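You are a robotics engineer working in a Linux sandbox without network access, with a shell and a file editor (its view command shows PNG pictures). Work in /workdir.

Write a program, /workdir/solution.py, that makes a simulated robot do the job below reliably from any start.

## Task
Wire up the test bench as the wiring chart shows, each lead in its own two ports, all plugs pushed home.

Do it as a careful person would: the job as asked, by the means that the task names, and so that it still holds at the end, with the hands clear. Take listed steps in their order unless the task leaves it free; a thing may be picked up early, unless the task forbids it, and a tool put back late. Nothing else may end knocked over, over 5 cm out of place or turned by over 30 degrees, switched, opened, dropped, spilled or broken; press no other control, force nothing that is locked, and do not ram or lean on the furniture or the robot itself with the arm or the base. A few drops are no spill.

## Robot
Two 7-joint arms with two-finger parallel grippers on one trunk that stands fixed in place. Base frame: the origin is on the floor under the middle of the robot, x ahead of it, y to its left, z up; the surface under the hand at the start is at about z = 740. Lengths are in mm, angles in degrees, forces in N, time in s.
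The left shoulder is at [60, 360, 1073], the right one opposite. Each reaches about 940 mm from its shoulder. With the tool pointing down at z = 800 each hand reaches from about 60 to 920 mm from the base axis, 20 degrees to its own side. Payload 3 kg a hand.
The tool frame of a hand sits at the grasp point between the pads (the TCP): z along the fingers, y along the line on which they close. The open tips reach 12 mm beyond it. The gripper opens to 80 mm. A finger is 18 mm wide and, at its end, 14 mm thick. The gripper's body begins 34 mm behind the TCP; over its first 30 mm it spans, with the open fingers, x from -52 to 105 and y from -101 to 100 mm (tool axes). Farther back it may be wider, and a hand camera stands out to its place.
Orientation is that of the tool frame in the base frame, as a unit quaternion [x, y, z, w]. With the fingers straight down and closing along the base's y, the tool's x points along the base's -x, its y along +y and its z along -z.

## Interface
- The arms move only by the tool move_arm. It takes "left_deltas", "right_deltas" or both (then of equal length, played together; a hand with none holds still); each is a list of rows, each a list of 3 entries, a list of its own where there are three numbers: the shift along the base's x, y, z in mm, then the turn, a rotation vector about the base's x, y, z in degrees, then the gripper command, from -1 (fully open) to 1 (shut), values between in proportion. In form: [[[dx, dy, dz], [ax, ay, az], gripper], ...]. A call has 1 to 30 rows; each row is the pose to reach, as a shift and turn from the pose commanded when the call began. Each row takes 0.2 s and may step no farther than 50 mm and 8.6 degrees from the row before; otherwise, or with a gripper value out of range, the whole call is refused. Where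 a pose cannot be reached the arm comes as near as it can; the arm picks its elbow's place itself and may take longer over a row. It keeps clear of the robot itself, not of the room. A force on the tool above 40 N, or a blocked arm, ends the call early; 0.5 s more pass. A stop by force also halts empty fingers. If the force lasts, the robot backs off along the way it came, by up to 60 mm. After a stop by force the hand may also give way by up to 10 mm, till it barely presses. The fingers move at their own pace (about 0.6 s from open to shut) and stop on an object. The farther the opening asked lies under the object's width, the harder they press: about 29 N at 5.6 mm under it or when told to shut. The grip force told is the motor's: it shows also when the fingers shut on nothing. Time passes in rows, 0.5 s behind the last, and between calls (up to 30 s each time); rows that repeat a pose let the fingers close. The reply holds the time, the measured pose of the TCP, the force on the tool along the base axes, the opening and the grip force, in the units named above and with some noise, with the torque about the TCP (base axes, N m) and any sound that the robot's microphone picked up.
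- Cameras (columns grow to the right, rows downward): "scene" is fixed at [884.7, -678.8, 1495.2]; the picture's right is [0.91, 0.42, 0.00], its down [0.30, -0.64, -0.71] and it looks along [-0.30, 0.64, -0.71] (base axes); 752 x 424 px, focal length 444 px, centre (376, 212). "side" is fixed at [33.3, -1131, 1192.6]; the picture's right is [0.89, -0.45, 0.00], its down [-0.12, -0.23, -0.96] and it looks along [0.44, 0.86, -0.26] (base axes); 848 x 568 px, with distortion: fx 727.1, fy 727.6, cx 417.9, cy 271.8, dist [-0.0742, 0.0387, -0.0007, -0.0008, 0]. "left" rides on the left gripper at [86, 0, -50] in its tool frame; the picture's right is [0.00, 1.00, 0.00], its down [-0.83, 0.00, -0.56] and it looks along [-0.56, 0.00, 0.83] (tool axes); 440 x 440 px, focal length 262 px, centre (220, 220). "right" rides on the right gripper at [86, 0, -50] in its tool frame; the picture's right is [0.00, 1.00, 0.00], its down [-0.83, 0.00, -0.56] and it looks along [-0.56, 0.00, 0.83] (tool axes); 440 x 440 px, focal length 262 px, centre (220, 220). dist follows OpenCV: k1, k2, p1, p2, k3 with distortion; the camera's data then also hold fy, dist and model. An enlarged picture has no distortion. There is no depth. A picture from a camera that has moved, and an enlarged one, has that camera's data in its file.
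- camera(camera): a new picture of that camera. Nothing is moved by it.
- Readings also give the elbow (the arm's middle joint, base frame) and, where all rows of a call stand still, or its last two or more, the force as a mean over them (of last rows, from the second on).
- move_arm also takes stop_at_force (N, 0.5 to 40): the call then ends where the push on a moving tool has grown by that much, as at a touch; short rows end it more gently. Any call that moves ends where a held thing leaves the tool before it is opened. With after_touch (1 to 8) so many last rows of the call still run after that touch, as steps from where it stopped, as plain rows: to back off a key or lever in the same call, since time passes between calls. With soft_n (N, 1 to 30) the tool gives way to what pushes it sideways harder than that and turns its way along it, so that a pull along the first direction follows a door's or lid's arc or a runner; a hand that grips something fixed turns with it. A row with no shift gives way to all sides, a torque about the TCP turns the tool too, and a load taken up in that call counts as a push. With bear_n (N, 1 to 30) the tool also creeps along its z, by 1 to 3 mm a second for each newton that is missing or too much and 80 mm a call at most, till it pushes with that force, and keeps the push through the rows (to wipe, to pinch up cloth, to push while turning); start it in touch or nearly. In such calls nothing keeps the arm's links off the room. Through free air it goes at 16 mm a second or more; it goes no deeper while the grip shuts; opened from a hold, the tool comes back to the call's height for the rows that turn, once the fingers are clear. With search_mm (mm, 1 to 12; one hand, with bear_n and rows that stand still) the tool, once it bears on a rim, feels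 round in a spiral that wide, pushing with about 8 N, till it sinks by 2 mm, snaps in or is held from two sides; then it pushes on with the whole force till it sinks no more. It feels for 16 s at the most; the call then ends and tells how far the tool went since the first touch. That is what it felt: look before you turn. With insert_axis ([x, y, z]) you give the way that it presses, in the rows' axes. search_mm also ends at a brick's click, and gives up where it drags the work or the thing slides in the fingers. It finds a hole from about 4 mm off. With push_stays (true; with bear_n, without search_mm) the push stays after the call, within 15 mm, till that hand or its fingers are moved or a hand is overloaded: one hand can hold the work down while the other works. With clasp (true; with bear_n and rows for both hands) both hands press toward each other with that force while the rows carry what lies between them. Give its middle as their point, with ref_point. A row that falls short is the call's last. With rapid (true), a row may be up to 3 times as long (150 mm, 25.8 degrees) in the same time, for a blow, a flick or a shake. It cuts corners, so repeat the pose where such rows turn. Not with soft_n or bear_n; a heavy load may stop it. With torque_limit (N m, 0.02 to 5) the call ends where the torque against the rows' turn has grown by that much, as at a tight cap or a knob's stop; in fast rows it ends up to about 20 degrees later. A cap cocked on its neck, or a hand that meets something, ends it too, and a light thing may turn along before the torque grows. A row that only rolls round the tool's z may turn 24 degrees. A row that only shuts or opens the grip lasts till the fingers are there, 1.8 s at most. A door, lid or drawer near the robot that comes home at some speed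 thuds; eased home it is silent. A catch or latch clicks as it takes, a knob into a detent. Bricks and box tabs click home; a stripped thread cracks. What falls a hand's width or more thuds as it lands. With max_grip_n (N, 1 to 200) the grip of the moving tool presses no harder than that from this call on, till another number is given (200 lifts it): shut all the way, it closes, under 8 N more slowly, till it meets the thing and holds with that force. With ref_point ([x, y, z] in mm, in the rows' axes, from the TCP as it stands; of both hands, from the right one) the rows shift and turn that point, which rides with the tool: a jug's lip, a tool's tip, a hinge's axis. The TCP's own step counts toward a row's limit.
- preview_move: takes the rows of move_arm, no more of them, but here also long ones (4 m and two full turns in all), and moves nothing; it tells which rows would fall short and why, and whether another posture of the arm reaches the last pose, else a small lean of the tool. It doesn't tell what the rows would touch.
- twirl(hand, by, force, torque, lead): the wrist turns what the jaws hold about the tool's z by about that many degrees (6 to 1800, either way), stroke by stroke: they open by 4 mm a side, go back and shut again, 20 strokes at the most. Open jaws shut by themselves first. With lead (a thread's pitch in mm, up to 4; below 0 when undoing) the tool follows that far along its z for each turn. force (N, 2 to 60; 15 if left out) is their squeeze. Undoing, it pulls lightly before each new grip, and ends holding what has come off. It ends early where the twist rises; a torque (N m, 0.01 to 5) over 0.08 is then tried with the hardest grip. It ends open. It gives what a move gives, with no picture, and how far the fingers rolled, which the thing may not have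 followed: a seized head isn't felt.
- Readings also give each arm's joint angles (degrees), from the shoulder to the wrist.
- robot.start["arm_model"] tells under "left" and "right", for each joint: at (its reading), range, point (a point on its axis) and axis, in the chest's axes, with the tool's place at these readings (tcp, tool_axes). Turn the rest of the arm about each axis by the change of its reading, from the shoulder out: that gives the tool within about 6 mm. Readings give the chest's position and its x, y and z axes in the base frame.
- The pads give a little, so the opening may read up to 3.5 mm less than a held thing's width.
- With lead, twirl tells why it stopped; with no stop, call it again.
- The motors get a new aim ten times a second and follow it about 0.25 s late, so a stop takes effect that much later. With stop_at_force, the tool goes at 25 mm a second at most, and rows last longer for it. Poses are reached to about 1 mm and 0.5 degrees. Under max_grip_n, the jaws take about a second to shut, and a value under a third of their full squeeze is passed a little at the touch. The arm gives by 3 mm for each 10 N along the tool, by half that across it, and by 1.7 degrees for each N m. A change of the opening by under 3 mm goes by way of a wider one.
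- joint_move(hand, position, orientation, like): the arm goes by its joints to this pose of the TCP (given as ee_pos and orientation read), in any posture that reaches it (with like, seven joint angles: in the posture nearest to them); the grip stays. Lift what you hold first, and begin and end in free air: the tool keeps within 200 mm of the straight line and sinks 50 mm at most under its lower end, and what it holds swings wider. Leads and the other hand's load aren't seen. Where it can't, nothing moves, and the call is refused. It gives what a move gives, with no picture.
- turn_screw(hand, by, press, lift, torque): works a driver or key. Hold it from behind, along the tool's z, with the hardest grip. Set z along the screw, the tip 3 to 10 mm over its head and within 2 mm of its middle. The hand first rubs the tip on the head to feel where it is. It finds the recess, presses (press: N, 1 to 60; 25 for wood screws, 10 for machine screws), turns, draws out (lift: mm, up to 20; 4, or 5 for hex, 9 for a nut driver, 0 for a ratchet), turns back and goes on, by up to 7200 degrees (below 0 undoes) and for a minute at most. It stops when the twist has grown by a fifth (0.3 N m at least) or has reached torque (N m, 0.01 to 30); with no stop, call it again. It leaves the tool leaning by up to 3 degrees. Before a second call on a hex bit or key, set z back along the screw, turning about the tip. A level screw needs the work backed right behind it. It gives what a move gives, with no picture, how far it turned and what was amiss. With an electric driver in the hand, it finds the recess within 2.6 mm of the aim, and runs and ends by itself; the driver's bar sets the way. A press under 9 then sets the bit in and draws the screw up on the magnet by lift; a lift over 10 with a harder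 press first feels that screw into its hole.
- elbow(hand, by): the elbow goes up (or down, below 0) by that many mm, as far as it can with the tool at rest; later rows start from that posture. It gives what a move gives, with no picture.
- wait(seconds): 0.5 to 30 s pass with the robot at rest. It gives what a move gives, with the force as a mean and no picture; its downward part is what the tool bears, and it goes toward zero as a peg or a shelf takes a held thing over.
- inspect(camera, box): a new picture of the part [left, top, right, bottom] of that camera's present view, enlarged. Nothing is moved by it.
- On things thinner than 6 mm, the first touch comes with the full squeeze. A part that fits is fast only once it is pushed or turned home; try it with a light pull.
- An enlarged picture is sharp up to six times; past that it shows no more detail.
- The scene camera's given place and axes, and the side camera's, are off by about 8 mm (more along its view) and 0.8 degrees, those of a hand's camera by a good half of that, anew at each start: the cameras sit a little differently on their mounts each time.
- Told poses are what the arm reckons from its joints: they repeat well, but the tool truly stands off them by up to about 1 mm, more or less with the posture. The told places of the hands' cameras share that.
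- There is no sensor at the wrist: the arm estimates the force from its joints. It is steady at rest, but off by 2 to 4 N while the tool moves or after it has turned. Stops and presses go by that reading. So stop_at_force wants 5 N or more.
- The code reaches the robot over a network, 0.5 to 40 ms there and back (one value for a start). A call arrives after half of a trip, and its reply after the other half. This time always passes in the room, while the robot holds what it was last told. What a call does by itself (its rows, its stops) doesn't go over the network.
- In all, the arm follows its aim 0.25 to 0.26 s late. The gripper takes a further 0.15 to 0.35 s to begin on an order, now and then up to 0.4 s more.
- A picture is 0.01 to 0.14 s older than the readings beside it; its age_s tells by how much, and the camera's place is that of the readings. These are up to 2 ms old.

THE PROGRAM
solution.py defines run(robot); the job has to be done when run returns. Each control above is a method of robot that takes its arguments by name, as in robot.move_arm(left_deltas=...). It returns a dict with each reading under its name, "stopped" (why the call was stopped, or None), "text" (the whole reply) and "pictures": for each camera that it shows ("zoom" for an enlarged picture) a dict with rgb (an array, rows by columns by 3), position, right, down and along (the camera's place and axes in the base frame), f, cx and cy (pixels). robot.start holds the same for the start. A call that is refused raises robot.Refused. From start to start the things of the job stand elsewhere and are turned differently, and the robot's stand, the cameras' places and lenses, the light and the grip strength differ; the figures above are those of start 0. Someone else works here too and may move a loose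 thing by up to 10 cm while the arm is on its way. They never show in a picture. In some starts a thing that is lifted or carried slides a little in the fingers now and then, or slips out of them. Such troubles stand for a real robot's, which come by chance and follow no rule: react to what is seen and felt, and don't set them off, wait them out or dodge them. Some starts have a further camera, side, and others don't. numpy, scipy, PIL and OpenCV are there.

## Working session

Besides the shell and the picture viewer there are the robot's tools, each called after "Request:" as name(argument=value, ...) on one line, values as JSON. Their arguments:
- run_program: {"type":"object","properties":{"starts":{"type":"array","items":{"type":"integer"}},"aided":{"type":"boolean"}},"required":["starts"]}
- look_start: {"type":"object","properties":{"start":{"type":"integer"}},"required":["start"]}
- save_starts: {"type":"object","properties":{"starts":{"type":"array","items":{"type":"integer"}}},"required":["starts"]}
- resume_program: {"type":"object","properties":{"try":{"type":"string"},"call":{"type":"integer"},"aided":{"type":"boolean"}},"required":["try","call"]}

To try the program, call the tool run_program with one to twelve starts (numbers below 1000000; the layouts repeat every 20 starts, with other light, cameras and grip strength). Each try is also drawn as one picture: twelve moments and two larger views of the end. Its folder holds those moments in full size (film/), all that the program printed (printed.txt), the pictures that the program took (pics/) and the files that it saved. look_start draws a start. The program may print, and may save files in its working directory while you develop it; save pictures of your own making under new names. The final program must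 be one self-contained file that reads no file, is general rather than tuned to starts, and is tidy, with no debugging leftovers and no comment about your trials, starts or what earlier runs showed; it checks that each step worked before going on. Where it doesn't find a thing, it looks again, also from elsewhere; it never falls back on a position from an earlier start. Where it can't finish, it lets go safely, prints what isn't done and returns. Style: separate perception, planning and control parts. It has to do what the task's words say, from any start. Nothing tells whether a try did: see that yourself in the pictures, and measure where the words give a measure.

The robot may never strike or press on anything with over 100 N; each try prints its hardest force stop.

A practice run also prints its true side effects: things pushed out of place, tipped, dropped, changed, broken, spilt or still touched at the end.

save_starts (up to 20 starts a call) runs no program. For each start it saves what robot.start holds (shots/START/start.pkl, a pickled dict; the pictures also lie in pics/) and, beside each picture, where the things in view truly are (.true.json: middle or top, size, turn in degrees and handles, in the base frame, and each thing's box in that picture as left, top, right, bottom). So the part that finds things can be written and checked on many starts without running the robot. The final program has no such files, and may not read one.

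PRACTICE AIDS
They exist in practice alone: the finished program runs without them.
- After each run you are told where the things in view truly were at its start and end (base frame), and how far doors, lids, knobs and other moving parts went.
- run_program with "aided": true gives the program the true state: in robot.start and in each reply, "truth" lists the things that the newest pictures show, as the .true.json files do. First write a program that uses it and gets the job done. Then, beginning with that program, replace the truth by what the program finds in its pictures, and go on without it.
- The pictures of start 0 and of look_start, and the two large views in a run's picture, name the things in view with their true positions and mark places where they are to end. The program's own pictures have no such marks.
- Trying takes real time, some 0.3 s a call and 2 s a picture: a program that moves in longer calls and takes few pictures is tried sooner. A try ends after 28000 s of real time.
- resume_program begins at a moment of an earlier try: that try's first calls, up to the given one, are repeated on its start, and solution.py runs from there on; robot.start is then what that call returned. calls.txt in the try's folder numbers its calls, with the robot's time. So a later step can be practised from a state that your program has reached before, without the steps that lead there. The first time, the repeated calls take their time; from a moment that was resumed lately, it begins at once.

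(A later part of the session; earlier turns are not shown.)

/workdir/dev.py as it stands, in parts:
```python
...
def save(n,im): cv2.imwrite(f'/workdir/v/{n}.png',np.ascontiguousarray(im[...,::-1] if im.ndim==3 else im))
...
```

View /workdir/runs/025_start0/film.png

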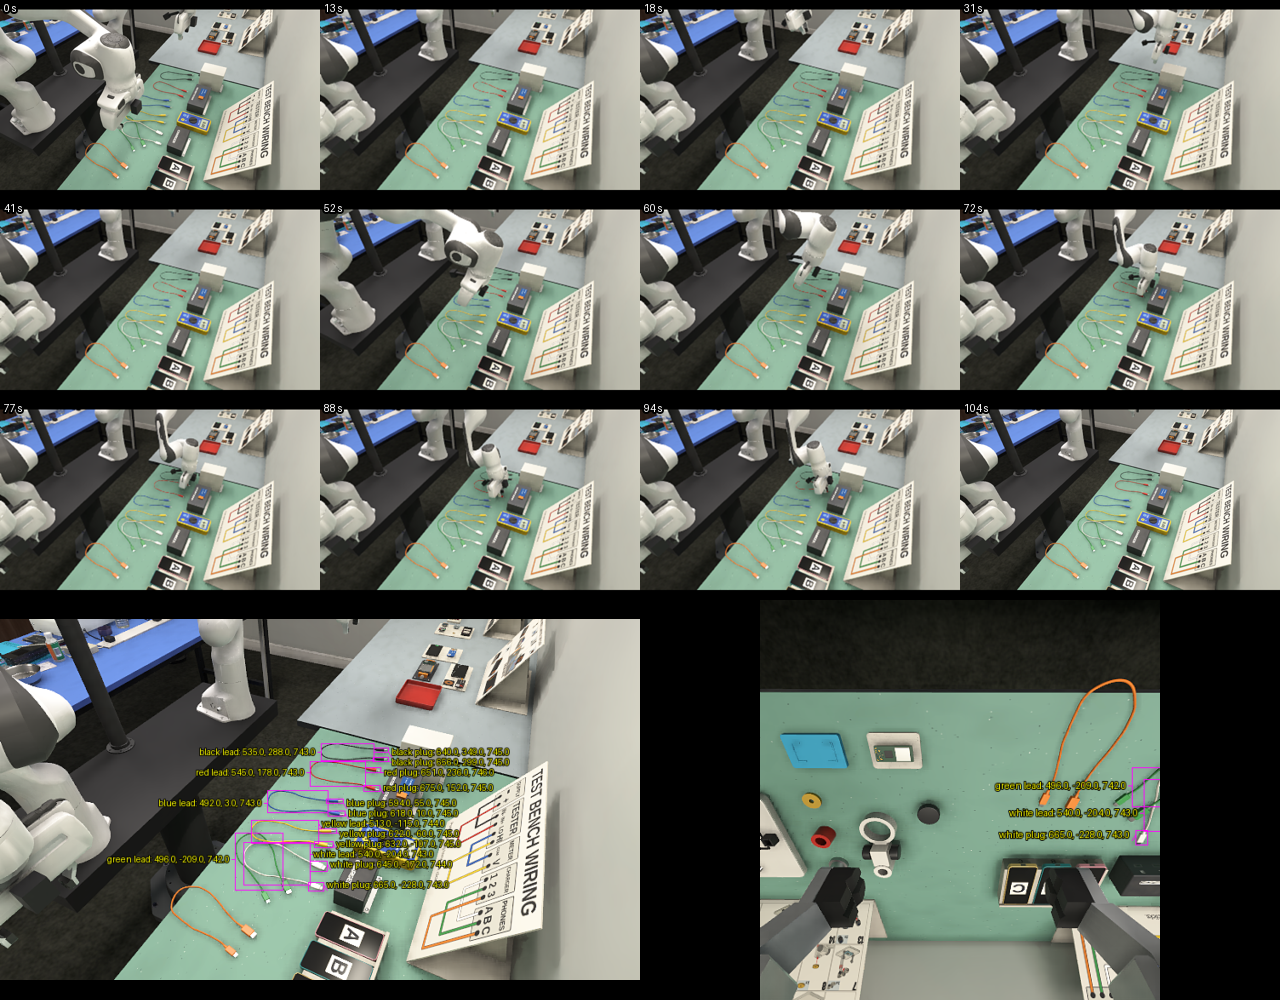

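Request:
run_program(starts=[180,181,182,183,184,185,186,187,188,189])

```text
start 180: the program ran to its end; ended at 623 s after 350 calls; force stops 0; side effects: none; picture: runs/026_start180/film.png
truly, at the start (base frame, mm): black lead middle [535.0, 288.0, 743.0]; black plug middle [640.0, 349.0, 745.0], turned -72.0 degrees; black plug middle [656.0, 299.0, 745.0], turned -72.0 degrees; red lead middle [540.0, 157.0, 743.0]; red plug middle [660.0, 175.0, 745.0], turned -93.0 degrees; red plug middle [657.0, 124.0, 745.0], turned -93.0 degrees; blue lead middle [492.0, 3.0, 743.0]; blue plug middle [594.0, 55.0, 745.0], turned -69.0 degrees; blue plug middle [618.0, 10.0, 745.0], turned -81.0 degrees; yellow lead middle [513.0, -115.0, 744.0]; yellow plug middle [622.0, -59.0, 745.0], turned -65.0 degrees; yellow plug middle [632.0, -107.0, 745.0], turned -81.0 degrees; white lead middle [540.0, -204.0, 743.0]; white plug middle [645.0, -172.0, 744.0], turned -95.0 degrees; white plug middle [665.0, -227.0, 743.0], turned -87.0 degrees; green lead middle [496.0, -209.0, 742.0]
truly, at the end (base frame, mm): black lead middle [591.0, 252.0, 755.0]; black plug middle [707.0, 320.0, 770.0], turned -91.0 degrees; black plug middle [707.0, 188.0, 770.0], turned -90.0 degrees; red lead middle [595.0, 208.0, 752.0]; red plug middle [707.0, 280.0, 770.0], turned -90.0 degrees; red plug middle [707.0, 150.0, 770.0], turned -90.0 degrees; blue lead middle [657.0, -24.0, 772.0]; blue plug middle [707.0, 90.0, 770.0], turned -90.0 degrees; blue plug middle [730.0, -34.0, 783.0], turned 83.0 degrees; yellow lead middle [664.0, -64.0, 772.0]; yellow plug middle [707.0, 52.0, 770.0], turned -90.0 degrees; yellow plug middle [729.0, -66.0, 783.0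], turned 100.0 degrees; white lead middle [595.0, -232.0, 754.0]; white plug middle [706.0, -152.0, 770.0], turned -90.0 degrees; white plug middle [707.0, -319.0, 769.0], turned -90.0 degrees; green lead middle [598.0, -294.0, 755.0]

start 181: the program ran to its end; ended at 572 s after 328 calls; force stops 0; side effects: none; picture: runs/026_start181/film.png
truly, at the start (base frame, mm): black lead middle [587.0, 185.0, 743.0]; black plug middle [688.0, 236.0, 745.0], turned -62.0 degrees; black plug middle [712.0, 190.0, 745.0], turned -62.0 degrees; red lead middle [522.0, 107.0, 743.0]; red plug middle [641.0, 129.0, 745.0], turned -92.0 degrees; red plug middle [640.0, 77.0, 745.0], turned -92.0 degrees; blue lead middle [577.0, -42.0, 743.0]; blue plug middle [689.0, 4.0, 745.0], turned -80.0 degrees; blue plug middle [698.0, -47.0, 745.0], turned -80.0 degrees; yellow lead middle [582.0, -174.0, 746.0]; yellow plug middle [682.0, -106.0, 745.0], turned -67.0 degrees; yellow plug middle [702.0, -154.0, 745.0], turned -67.0 degrees; white lead middle [502.0, -253.0, 743.0]; white plug middle [612.0, -214.0, 744.0], turned -86.0 degrees; white plug middle [620.0, -264.0, 744.0], turned -82.0 degrees; green lead middle [618.0, -243.0, 742.0]
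truly, at the end (base frame, mm): black lead middle [645.0, 227.0, 754.0]; black plug middle [757.0, 270.0, 770.0], turned -90.0 degrees; black plug middle [757.0, 138.0, 770.0], turned -90.0 degrees; red lead middle [641.0, 164.0, 755.0]; red plug middle [757.0, 230.0, 770.0], turned -90.0 degrees; red plug middle [757.0, 100.0, 770.0], turned -90.0 degrees; blue lead middle [706.0, -73.0, 772.0]; blue plug middle [757.0, 40.0, 770.0], turned -90.0 degrees; blue plug middle [779.0, -84.0, 783.0], turned 91.0 degrees; yellow lead middle [708.0, -114.0, 773.0]; yellow plug middle [757.0, 2.0, 770.0], turned -90.0 degrees; yellow plug middle [779.0, -116.0, 783.0], turned 93.0 degrees; white lead middle [645.0, -285.0, 754.0]; white plug middle [755.0, -202.0, 770.0], turned -90.0 degrees; white plug middle [757.0, -369.0, 769.0], turned -90.0 degrees; green lead middle [648.0, -343.0, 753.0]

start 182: the program ran to its end; ended at 855 s after 460 calls; force stops 0; side effects: none; picture: runs/026_start182/film.png
truly, at the start (base frame, mm): black lead middle [401.0, 240.0, 743.0]; black plug middle [504.0, 302.0, 745.0], turned -71.0 degrees; black plug middle [521.0, 253.0, 745.0], turned -71.0 degrees; red lead middle [464.0, 111.0, 743.0]; red plug middle [574.0, 162.0, 745.0], turned -77.0 degrees; red plug middle [586.0, 112.0, 745.0], turned -77.0 degrees; blue lead middle [445.0, 19.0, 743.0]; blue plug middle [554.0, 70.0, 745.0], turned -77.0 degrees; blue plug middle [565.0, 20.0, 745.0], turned -78.0 degrees; yellow lead middle [360.0, -96.0, 744.0]; yellow plug middle [472.0, -49.0, 745.0], turned -78.0 degrees; yellow plug middle [481.0, -99.0, 745.0], turned -80.0 degrees; white lead middle [452.0, -60.0, 743.0]; white plug middle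 [567.0, -34.0, 744.0], turned -89.0 degrees; white plug middle [568.0, -86.0, 743.0], turned -91.0 degrees; green lead middle [444.0, -338.0, 742.0]
truly, at the end (base frame, mm): black lead middle [491.0, 250.0, 755.0]; black plug middle [608.0, 320.0, 770.0], turned -90.0 degrees; black plug middle [608.0, 188.0, 770.0], turned -90.0 degrees; red lead middle [492.0, 210.0, 754.0]; red plug middle [607.0, 280.0, 770.0], turned -91.0 degrees; red plug middle [608.0, 150.0, 770.0], turned -90.0 degrees; blue lead middle [565.0, -27.0, 765.0]; blue plug middle [607.0, 90.0, 770.0], turned -90.0 degrees; blue plug middle [629.0, -34.0, 783.0], turned 85.0 degrees; yellow lead middle [565.0, -54.0, 774.0]; yellow plug middle [629.0, -66.0, 783.0], turned 150.0 degrees; yellow plug middle [608.0, 52.0, 770.0], turned -90.0 degrees; white lead middle [498.0, -221.0, 753.0]; white plug middle [605.0, -152.0, 770.0], turned -90.0 degrees; white plug middle [607.0, -320.0, 769.0], turned -90.0 degrees; green lead middle [498.0, -289.0, 753.0]

start 183: the program ran to its end; ended at 619 s after 344 calls; force stops 0; side effects: none; picture: runs/026_start183/film.png
truly, at the start (base frame, mm): black lead middle [502.0, 455.0, 743.0]; black plug middle [614.0, 502.0, 745.0], turned -79.0 degrees; black plug middle [623.0, 451.0, 745.0], turned -79.0 degrees; red lead middle [568.0, 302.0, 743.0]; red plug middle [685.0, 336.0, 745.0], turned -86.0 degrees; red plug middle [688.0, 284.0, 745.0], turned -86.0 degrees; blue lead middle [523.0, 174.0, 743.0]; blue plug middle [638.0, 207.0, 745.0], turned -87.0 degrees; blue plug middle [644.0, 156.0, 746.0], turned -90.0 degrees; yellow lead middle [534.0, 144.0, 743.0]; yellow plug middle [659.0, 114.0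, 745.0], turned -110.0 degrees; yellow plug middle [622.0, 71.0, 745.0], turned -117.0 degrees; white lead middle [520.0, -15.0, 742.0]; white plug middle [637.0, 1.0, 744.0], turned -95.0 degrees; white plug middle [633.0, -51.0, 743.0], turned -95.0 degrees; green lead middle [459.0, -186.0, 743.0]
truly, at the end (base frame, mm): black lead middle [592.0, 411.0, 754.0]; black plug middle [708.0, 470.0, 770.0], turned -90.0 degrees; black plug middle [707.0, 338.0, 770.0], turned -91.0 degrees; red lead middle [591.0, 369.0, 755.0]; red plug middle [708.0, 430.0, 770.0], turned -90.0 degrees; red plug middle [708.0, 300.0, 770.0], turned -90.0 degrees; blue lead middle [654.0, 128.0, 773.0]; blue plug middle [708.0, 240.0, 770.0], turned -90.0 degrees; blue plug middle [729.0, 116.0, 783.0], turned 82.0 degrees; yellow lead middle [662.0, 87.0, 772.0]; yellow plug middle [708.0, 202.0, 770.0], turned -90.0 degrees; yellow plug middle [729.0, 84.0, 783.0], turned 87.0 degrees; white lead middle [595.0, -89.0, 756.0]; white plug middle [705.0, -2.0, 770.0], turned -90.0 degrees; white plug middle [707.0, -170.0, 769.0], turned -90.0 degrees; green lead middle [598.0, -142.0, 753.0]

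start 184: the program ran to its end; ended at 625 s after 345 calls; force stops 0; side effects: none; picture: runs/026_start184/film.png
truly, at the start (base frame, mm): black lead middle [532.0, 412.0, 743.0]; black plug middle [651.0, 437.0, 745.0], turned -90.0 degrees; black plug middle [650.0, 385.0, 745.0], turned -90.0 degrees; red lead middle [592.0, 225.0, 743.0]; red plug middle [702.0, 274.0, 745.0], turned -77.0 degrees; red plug middle [714.0, 224.0, 745.0], turned -77.0 degrees; blue lead middle [607.0, 141.0, 743.0]; blue plug middle [719.0, 184.0, 745.0], turned -79.0 degrees; blue plug middle [729.0, 135.0, 745.0], turned -93.0 degrees; yellow lead middle [569.0, 31.0, 743.0]; yellow plug middle [669.0, 88.0, 745.0], turned -71.0 degrees; yellow plug middle [694.0, 43.0, 745.0], turned -81.0 degrees; white lead middle [590.0, -102.0, 742.0]; white plug middle [707.0, -88.0, 744.0], turned -96.0 degrees; white plug middle [702.0, -140.0, 743.0], turned -96.0 degrees; green lead middle [587.0, -273.0, 742.0]
truly, at the end (base frame, mm): black lead middle [642.0, 360.0, 754.0]; black plug middle [758.0, 420.0, 770.0], turned -90.0 degrees; black plug middle [758.0, 288.0, 770.0], turned -90.0 degrees; red lead middle [641.0, 319.0, 755.0]; red plug middle [758.0, 380.0, 770.0], turned -90.0 degrees; red plug middle [758.0, 250.0, 770.0], turned -90.0 degrees; blue lead middle [706.0, 77.0, 772.0]; blue plug middle [758.0, 190.0, 770.0], turned -90.0 degrees; blue plug middle [779.0, 66.0, 783.0], turned 91.0 degrees; yellow lead middle [715.0, 37.0, 771.0]; yellow plug middle [758.0, 152.0, 770.0], turned -90.0 degrees; yellow plug middle [779.0, 34.0, 783.0], turned 88.0 degrees; white lead middle [645.0, -132.0, 754.0]; white plug middle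 [756.0, -52.0, 770.0], turned -90.0 degrees; white plug middle [757.0, -220.0, 769.0], turned -90.0 degrees; green lead middle [648.0, -192.0, 754.0]

start 185: the program ran to its end; ended at 681 s after 381 calls; force stops 0; side effects: none; picture: runs/026_start185/film.png
truly, at the start (base frame, mm): black lead middle [469.0, 226.0, 744.0]; black plug middle [566.0, 294.0, 745.0], turned -70.0 degrees; black plug middle [592.0, 247.0, 746.0], turned -69.0 degrees; red lead middle [502.0, 211.0, 744.0]; red plug middle [629.0, 191.0, 745.0], turned -108.0 degrees; red plug middle [600.0, 155.0, 745.0], turned -107.0 degrees; blue lead middle [522.0, 107.0, 743.0]; blue plug middle [643.0, 95.0, 745.0], turned -109.0 degrees; blue plug middle [626.0, 46.0, 745.0], turned -111.0 degrees; yellow lead middle [500.0, -95.0, 744.0]; yellow plug middle [604.0, -29.0, 745.0], turned -69.0 degrees; yellow plug middle [619.0, -81.0, 745.0], turned -68.0 degrees; white lead middle [556.0, -145.0, 742.0]; white plug middle [671.0, -118.0, 744.0], turned -89.0 degrees; white plug middle [672.0, -170.0, 743.0], turned -89.0 degrees; green lead middle [525.0, -334.0, 742.0]
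truly, at the end (base frame, mm): black lead middle [592.0, 255.0, 754.0]; black plug middle [707.0, 320.0, 770.0], turned -90.0 degrees; black plug middle [707.0, 188.0, 770.0], turned -90.0 degrees; red lead middle [591.0, 218.0, 755.0]; red plug middle [708.0, 280.0, 770.0], turned -90.0 degrees; red plug middle [708.0, 150.0, 770.0], turned -90.0 degrees; blue lead middle [655.0, -22.0, 772.0]; blue plug middle [707.0, 90.0, 770.0], turned -90.0 degrees; blue plug middle [730.0, -34.0, 783.0], turned 86.0 degrees; yellow lead middle [661.0, -62.0, 771.0]; yellow plug middle [707.0, 52.0, 770.0], turned -90.0 degrees; yellow plug middle [729.0, -66.0, 783.0], turned 78.0 degrees; white lead middle [595.0, -240.0, 755.0]; white plug middle [705.0, -152.0, 770.0], turned -90.0 degrees; white plug middle [707.0, -319.0, 769.0], turned -90.0 degrees; green lead middle [598.0, -288.0, 753.0]

start 186: the program ran to its end; ended at 635 s after 365 calls; force stops 1, the hardest at 40 N; side effects: none; picture: runs/026_start186/film.png
truly, at the start (base frame, mm): black lead middle [467.0, 342.0, 743.0]; black plug middle [587.0, 361.0, 745.0], turned -93.0 degrees; black plug middle [584.0, 309.0, 745.0], turned -93.0 degrees; red lead middle [525.0, 238.0, 743.0]; red plug middle [643.0, 264.0, 745.0], turned -90.0 degrees; red plug middle [643.0, 212.0, 745.0], turned -90.0 degrees; blue lead middle [490.0, 74.0, 743.0]; blue plug middle [603.0, 102.0, 745.0], turned -80.0 degrees; blue plug middle [612.0, 51.0, 745.0], turned -80.0 degrees; yellow lead middle [411.0, 1.0, 743.0]; yellow plug middle [530.0, 23.0, 745.0], turned -92.0 degrees; yellow plug middle [529.0, -28.0, 745.0], turned -92.0 degrees; white lead middle [381.0, -113.0, 742.0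]; white plug middle [499.0, -101.0, 744.0], turned -97.0 degrees; white plug middle [493.0, -153.0, 743.0], turned -97.0 degrees; green lead middle [546.0, -225.0, 742.0]
truly, at the end (base frame, mm): black lead middle [542.0, 309.0, 752.0]; black plug middle [657.0, 370.0, 770.0], turned -90.0 degrees; black plug middle [657.0, 238.0, 770.0], turned -90.0 degrees; red lead middle [542.0, 258.0, 754.0]; red plug middle [658.0, 330.0, 770.0], turned -90.0 degrees; red plug middle [658.0, 200.0, 770.0], turned -90.0 degrees; blue lead middle [589.0, 48.0, 765.0]; blue plug middle [657.0, 140.0, 770.0], turned -90.0 degrees; blue plug middle [679.0, 16.0, 783.0], turned 86.0 degrees; yellow lead middle [600.0, -4.0, 772.0]; yellow plug middle [657.0, 102.0, 770.0], turned -90.0 degrees; yellow plug middle [679.0, -16.0, 783.0], turned 82.0 degrees; white lead middle [545.0, -188.0, 755.0]; white plug middle [655.0, -102.0, 770.0], turned -90.0 degrees; white plug middle [657.0, -270.0, 769.0], turned -90.0 degrees; green lead middle [548.0, -239.0, 755.0]

start 187: the program ran to its end; ended at 627 s after 356 calls; force stops 0; side effects: none; picture: runs/026_start187/film.png
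truly, at the start (base frame, mm): black lead middle [590.0, 327.0, 743.0]; black plug middle [689.0, 367.0, 745.0], turned -59.0 degrees; black plug middle [715.0, 323.0, 745.0], turned -59.0 degrees; red lead middle [540.0, 253.0, 743.0]; red plug middle [661.0, 269.0, 745.0], turned -95.0 degrees; red plug middle [656.0, 217.0, 745.0], turned -95.0 degrees; blue lead middle [548.0, 126.0, 743.0]; blue plug middle [663.0, 165.0, 745.0], turned -84.0 degrees; blue plug middle [669.0, 113.0, 745.0], turned -84.0 degrees; yellow lead middle [498.0, 59.0, 744.0]; yellow plug middle [620.0, 52.0, 745.0], turned -105.0 degrees; yellow plug middle [605.0, 3.0, 745.0], turned -106.0 degrees; white lead middle [603.0, -31.0, 742.0]; white plug middle [681.0, 60.0, 744.0], turned -94.0 degrees; white plug middle [680.0, 8.0, 743.0], turned -94.0 degrees; green lead middle [581.0, -197.0, 742.0]
truly, at the end (base frame, mm): black lead middle [599.0, 385.0, 754.0]; black plug middle [708.0, 420.0, 770.0], turned -90.0 degrees; black plug middle [708.0, 288.0, 770.0], turned -90.0 degrees; red lead middle [591.0, 320.0, 755.0]; red plug middle [707.0, 380.0, 770.0], turned -90.0 degrees; red plug middle [707.0, 250.0, 770.0], turned -90.0 degrees; blue lead middle [641.0, 95.0, 765.0]; blue plug middle [708.0, 190.0, 770.0], turned -90.0 degrees; blue plug middle [730.0, 66.0, 783.0], turned 96.0 degrees; yellow lead middle [651.0, 46.0, 772.0]; yellow plug middle [707.0, 152.0, 770.0], turned -90.0 degrees; yellow plug middle [729.0, 34.0, 783.0], turned 86.0 degrees; white lead middle [605.0, -164.0, 758.0]; white plug middle [706.0, -52.0, 770.0], turned -90.0 degrees; white plug middle [707.0, -220.0, 769.0], turned -90.0 degrees; green lead middle [598.0, -191.0, 753.0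]

start 188: the program ran to its end; ended at 626 s after 361 calls; force stops 0; side effects: none; picture: runs/026_start188/film.png
truly, at the start (base frame, mm): black lead middle [470.0, 449.0, 744.0]; black plug middle [602.0, 456.0, 745.0], turned -94.0 degrees; black plug middle [572.0, 403.0, 745.0], turned -99.0 degrees; red lead middle [478.0, 363.0, 743.0]; red plug middle [599.0, 365.0, 745.0], turned -101.0 degrees; red plug middle [589.0, 315.0, 745.0], turned -103.0 degrees; blue lead middle [524.0, 137.0, 743.0]; blue plug middle [629.0, 197.0, 745.0], turned -73.0 degrees; blue plug middle [645.0, 148.0, 745.0], turned -73.0 degrees; yellow lead middle [488.0, 56.0, 743.0]; yellow plug middle [575.0, 133.0, 745.0], turned -53.0 degrees; yellow plug middle [606.0, 92.0, 745.0], turned -53.0 degrees; white lead middle [388.0, -50.0, 742.0]; white plug middle [499.0, -11.0, 744.0], turned -84.0 degrees; white plug middle [506.0, -63.0, 743.0], turned -84.0 degrees; green lead middle [541.0, -225.0, 743.0]
truly, at the end (base frame, mm): black lead middle [541.0, 406.0, 755.0]; black plug middle [657.0, 470.0, 770.0], turned -90.0 degrees; black plug middle [657.0, 338.0, 770.0], turned -90.0 degrees; red lead middle [542.0, 357.0, 754.0]; red plug middle [658.0, 430.0, 770.0], turned -90.0 degrees; red plug middle [658.0, 300.0, 770.0], turned -90.0 degrees; blue lead middle [616.0, 123.0, 777.0]; blue plug middle [658.0, 240.0, 770.0], turned -90.0 degrees; blue plug middle [679.0, 116.0, 783.0], turned 86.0 degrees; yellow lead middle [592.0, 106.0, 771.0]; yellow plug middle [657.0, 202.0, 770.0], turned -90.0 degrees; yellow plug middle [679.0, 84.0, 783.0], turned 91.0 degrees; white lead middle [545.0, -80.0, 754.0]; white plug middle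 [655.0, -2.0, 770.0], turned -90.0 degrees; white plug middle [657.0, -169.0, 769.0], turned -90.0 degrees; green lead middle [548.0, -142.0, 755.0]

start 189: the program ran to its end; ended at 561 s after 308 calls; force stops 0; side effects: none; picture: runs/026_start189/film.png
truly, at the start (base frame, mm): black lead middle [421.0, 306.0, 743.0]; black plug middle [541.0, 294.0, 745.0], turned -108.0 degrees; black plug middle [525.0, 244.0, 745.0], turned -108.0 degrees; red lead middle [436.0, 176.0, 743.0]; red plug middle [557.0, 176.0, 745.0], turned -103.0 degrees; red plug middle [546.0, 125.0, 745.0], turned -103.0 degrees; blue lead middle [414.0, -10.0, 743.0]; blue plug middle [525.0, 39.0, 745.0], turned -78.0 degrees; blue plug middle [535.0, -12.0, 745.0], turned -78.0 degrees; yellow lead middle [385.0, -95.0, 743.0]; yellow plug middle [517.0, -72.0, 745.0], turned -87.0 degrees; yellow plug middle [488.0, -111.0, 745.0], turned -82.0 degrees; white lead middle [473.0, -187.0, 742.0]; white plug middle [593.0, -189.0, 744.0], turned -101.0 degrees; white plug middle [579.0, -238.0, 743.0], turned -104.0 degrees; green lead middle [393.0, -283.0, 742.0]
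truly, at the end (base frame, mm): black lead middle [492.0, 259.0, 753.0]; black plug middle [607.0, 320.0, 770.0], turned -91.0 degrees; black plug middle [608.0, 188.0, 770.0], turned -90.0 degrees; red lead middle [491.0, 219.0, 755.0]; red plug middle [607.0, 280.0, 770.0], turned -90.0 degrees; red plug middle [607.0, 150.0, 770.0], turned -90.0 degrees; blue lead middle [551.0, -17.0, 763.0]; blue plug middle [608.0, 90.0, 770.0], turned -90.0 degrees; blue plug middle [629.0, -34.0, 783.0], turned 90.0 degrees; yellow lead middle [552.0, -53.0, 771.0]; yellow plug middle [607.0, 52.0, 770.0], turned -90.0 degrees; yellow plug middle [630.0, -66.0, 783.0], turned 89.0 degrees; white lead middle [495.0, -231.0, 754.0]; white plug middle [605.0, -152.0, 770.0], turned -90.0 degrees; white plug middle [607.0, -319.0, 769.0], turned -90.0 degrees; green lead middle [498.0, -287.0, 754.0]
```

```bash
cd /workdir && cmp solution.py /tmp/final_candidate.py && echo same; ls runs/026_start186 runs/026_start186/film; ls runs/026_start186/pics | tail -14; wc -c runs/026_*/printed.txt; grep -n -i "force\|stop\|block" runs/026_start186/calls.txt | head; head -3 runs/026_start186/calls.txt; cat runs/026_start186/pics/$(ls runs/026_start186/pics | grep json | tail -1) | head -c 900
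```

```text
same
runs/026_start186:
calls.txt
film
film.png
pics
printed.txt
solution.py

runs/026_start186/film:
00_0s.png
01_25s.png
02_64s.png
03_93s.png
04_121s.png
05_155s.png
06_212s.png
07_264s.png
08_327s.png
09_407s.png
10_535s.png
11_635s.png
378_zoom.json
378_zoom.png
395_left.json
395_left.png
399_zoom.json
399_zoom.png
401_zoom.json
401_zoom.png
403_zoom.json
403_zoom.png
406_zoom.json
406_zoom.png
408_zoom.json
408_zoom.png
0 runs/026_start180/printed.txt
0 runs/026_start181/printed.txt
0 runs/026_start182/printed.txt
0 runs/026_start183/printed.txt
0 runs/026_start184/printed.txt
0 runs/026_start185/printed.txt
0 runs/026_start186/printed.txt
0 runs/026_start187/printed.txt
0 runs/026_start188/printed.txt
0 runs/026_start189/printed.txt
0 total
1 2.8 s move_arm
2 4.5 s move_arm
3 4.5 s camera
{"position": [582.6, -340.8, 989.3], "right": [-0.0008, 1.0, 0.0051], "down": [0.9617, -0.0006, 0.2743], "along": [0.2743, 0.0051, -0.9617], "f": 329.3, "cx": 213.7, "cy": 207.4, "age_s": 0.11}
```

```bash
cd /workdir && cat > endsheet.py <<'EOF'
import sys, glob, json, numpy as np
from PIL import Image, ImageDraw
run=sys.argv[1]; starts=[int(s) for s in sys.argv[2].split(',')]; out=sys.argv[3]
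rows=[]
for s in starts:
    z=sorted(glob.glob(f'runs/{run}_start{s}/pics/*_zoom.png'), key=lambda p:int(p.split('/')[-1].split('_')[0]))[-5:]
    z.sort(key=lambda p:-json.load(open(p[:-4]+'.json'))['position'][1])
    ims=[]
    for p in z:
        im=Image.open(p).convert('RGB').rotate(180).resize((380,380),Image.LANCZOS)
        ImageDraw.Draw(im).text((4,4),f"{s} {p.split('/')[-1]}",fill=(255,255,0))
        ims.append(np.array(im))
    rows.append(np.hstack(ims))
Image.fromarray(np.vstack(rows)).save(out)
EOF
python3 endsheet.py 026 180,181,182,183,184 v/e1.png; python3 endsheet.py 026 185,186,187,188,189 v/e2.png
```

```text
(no output)
```

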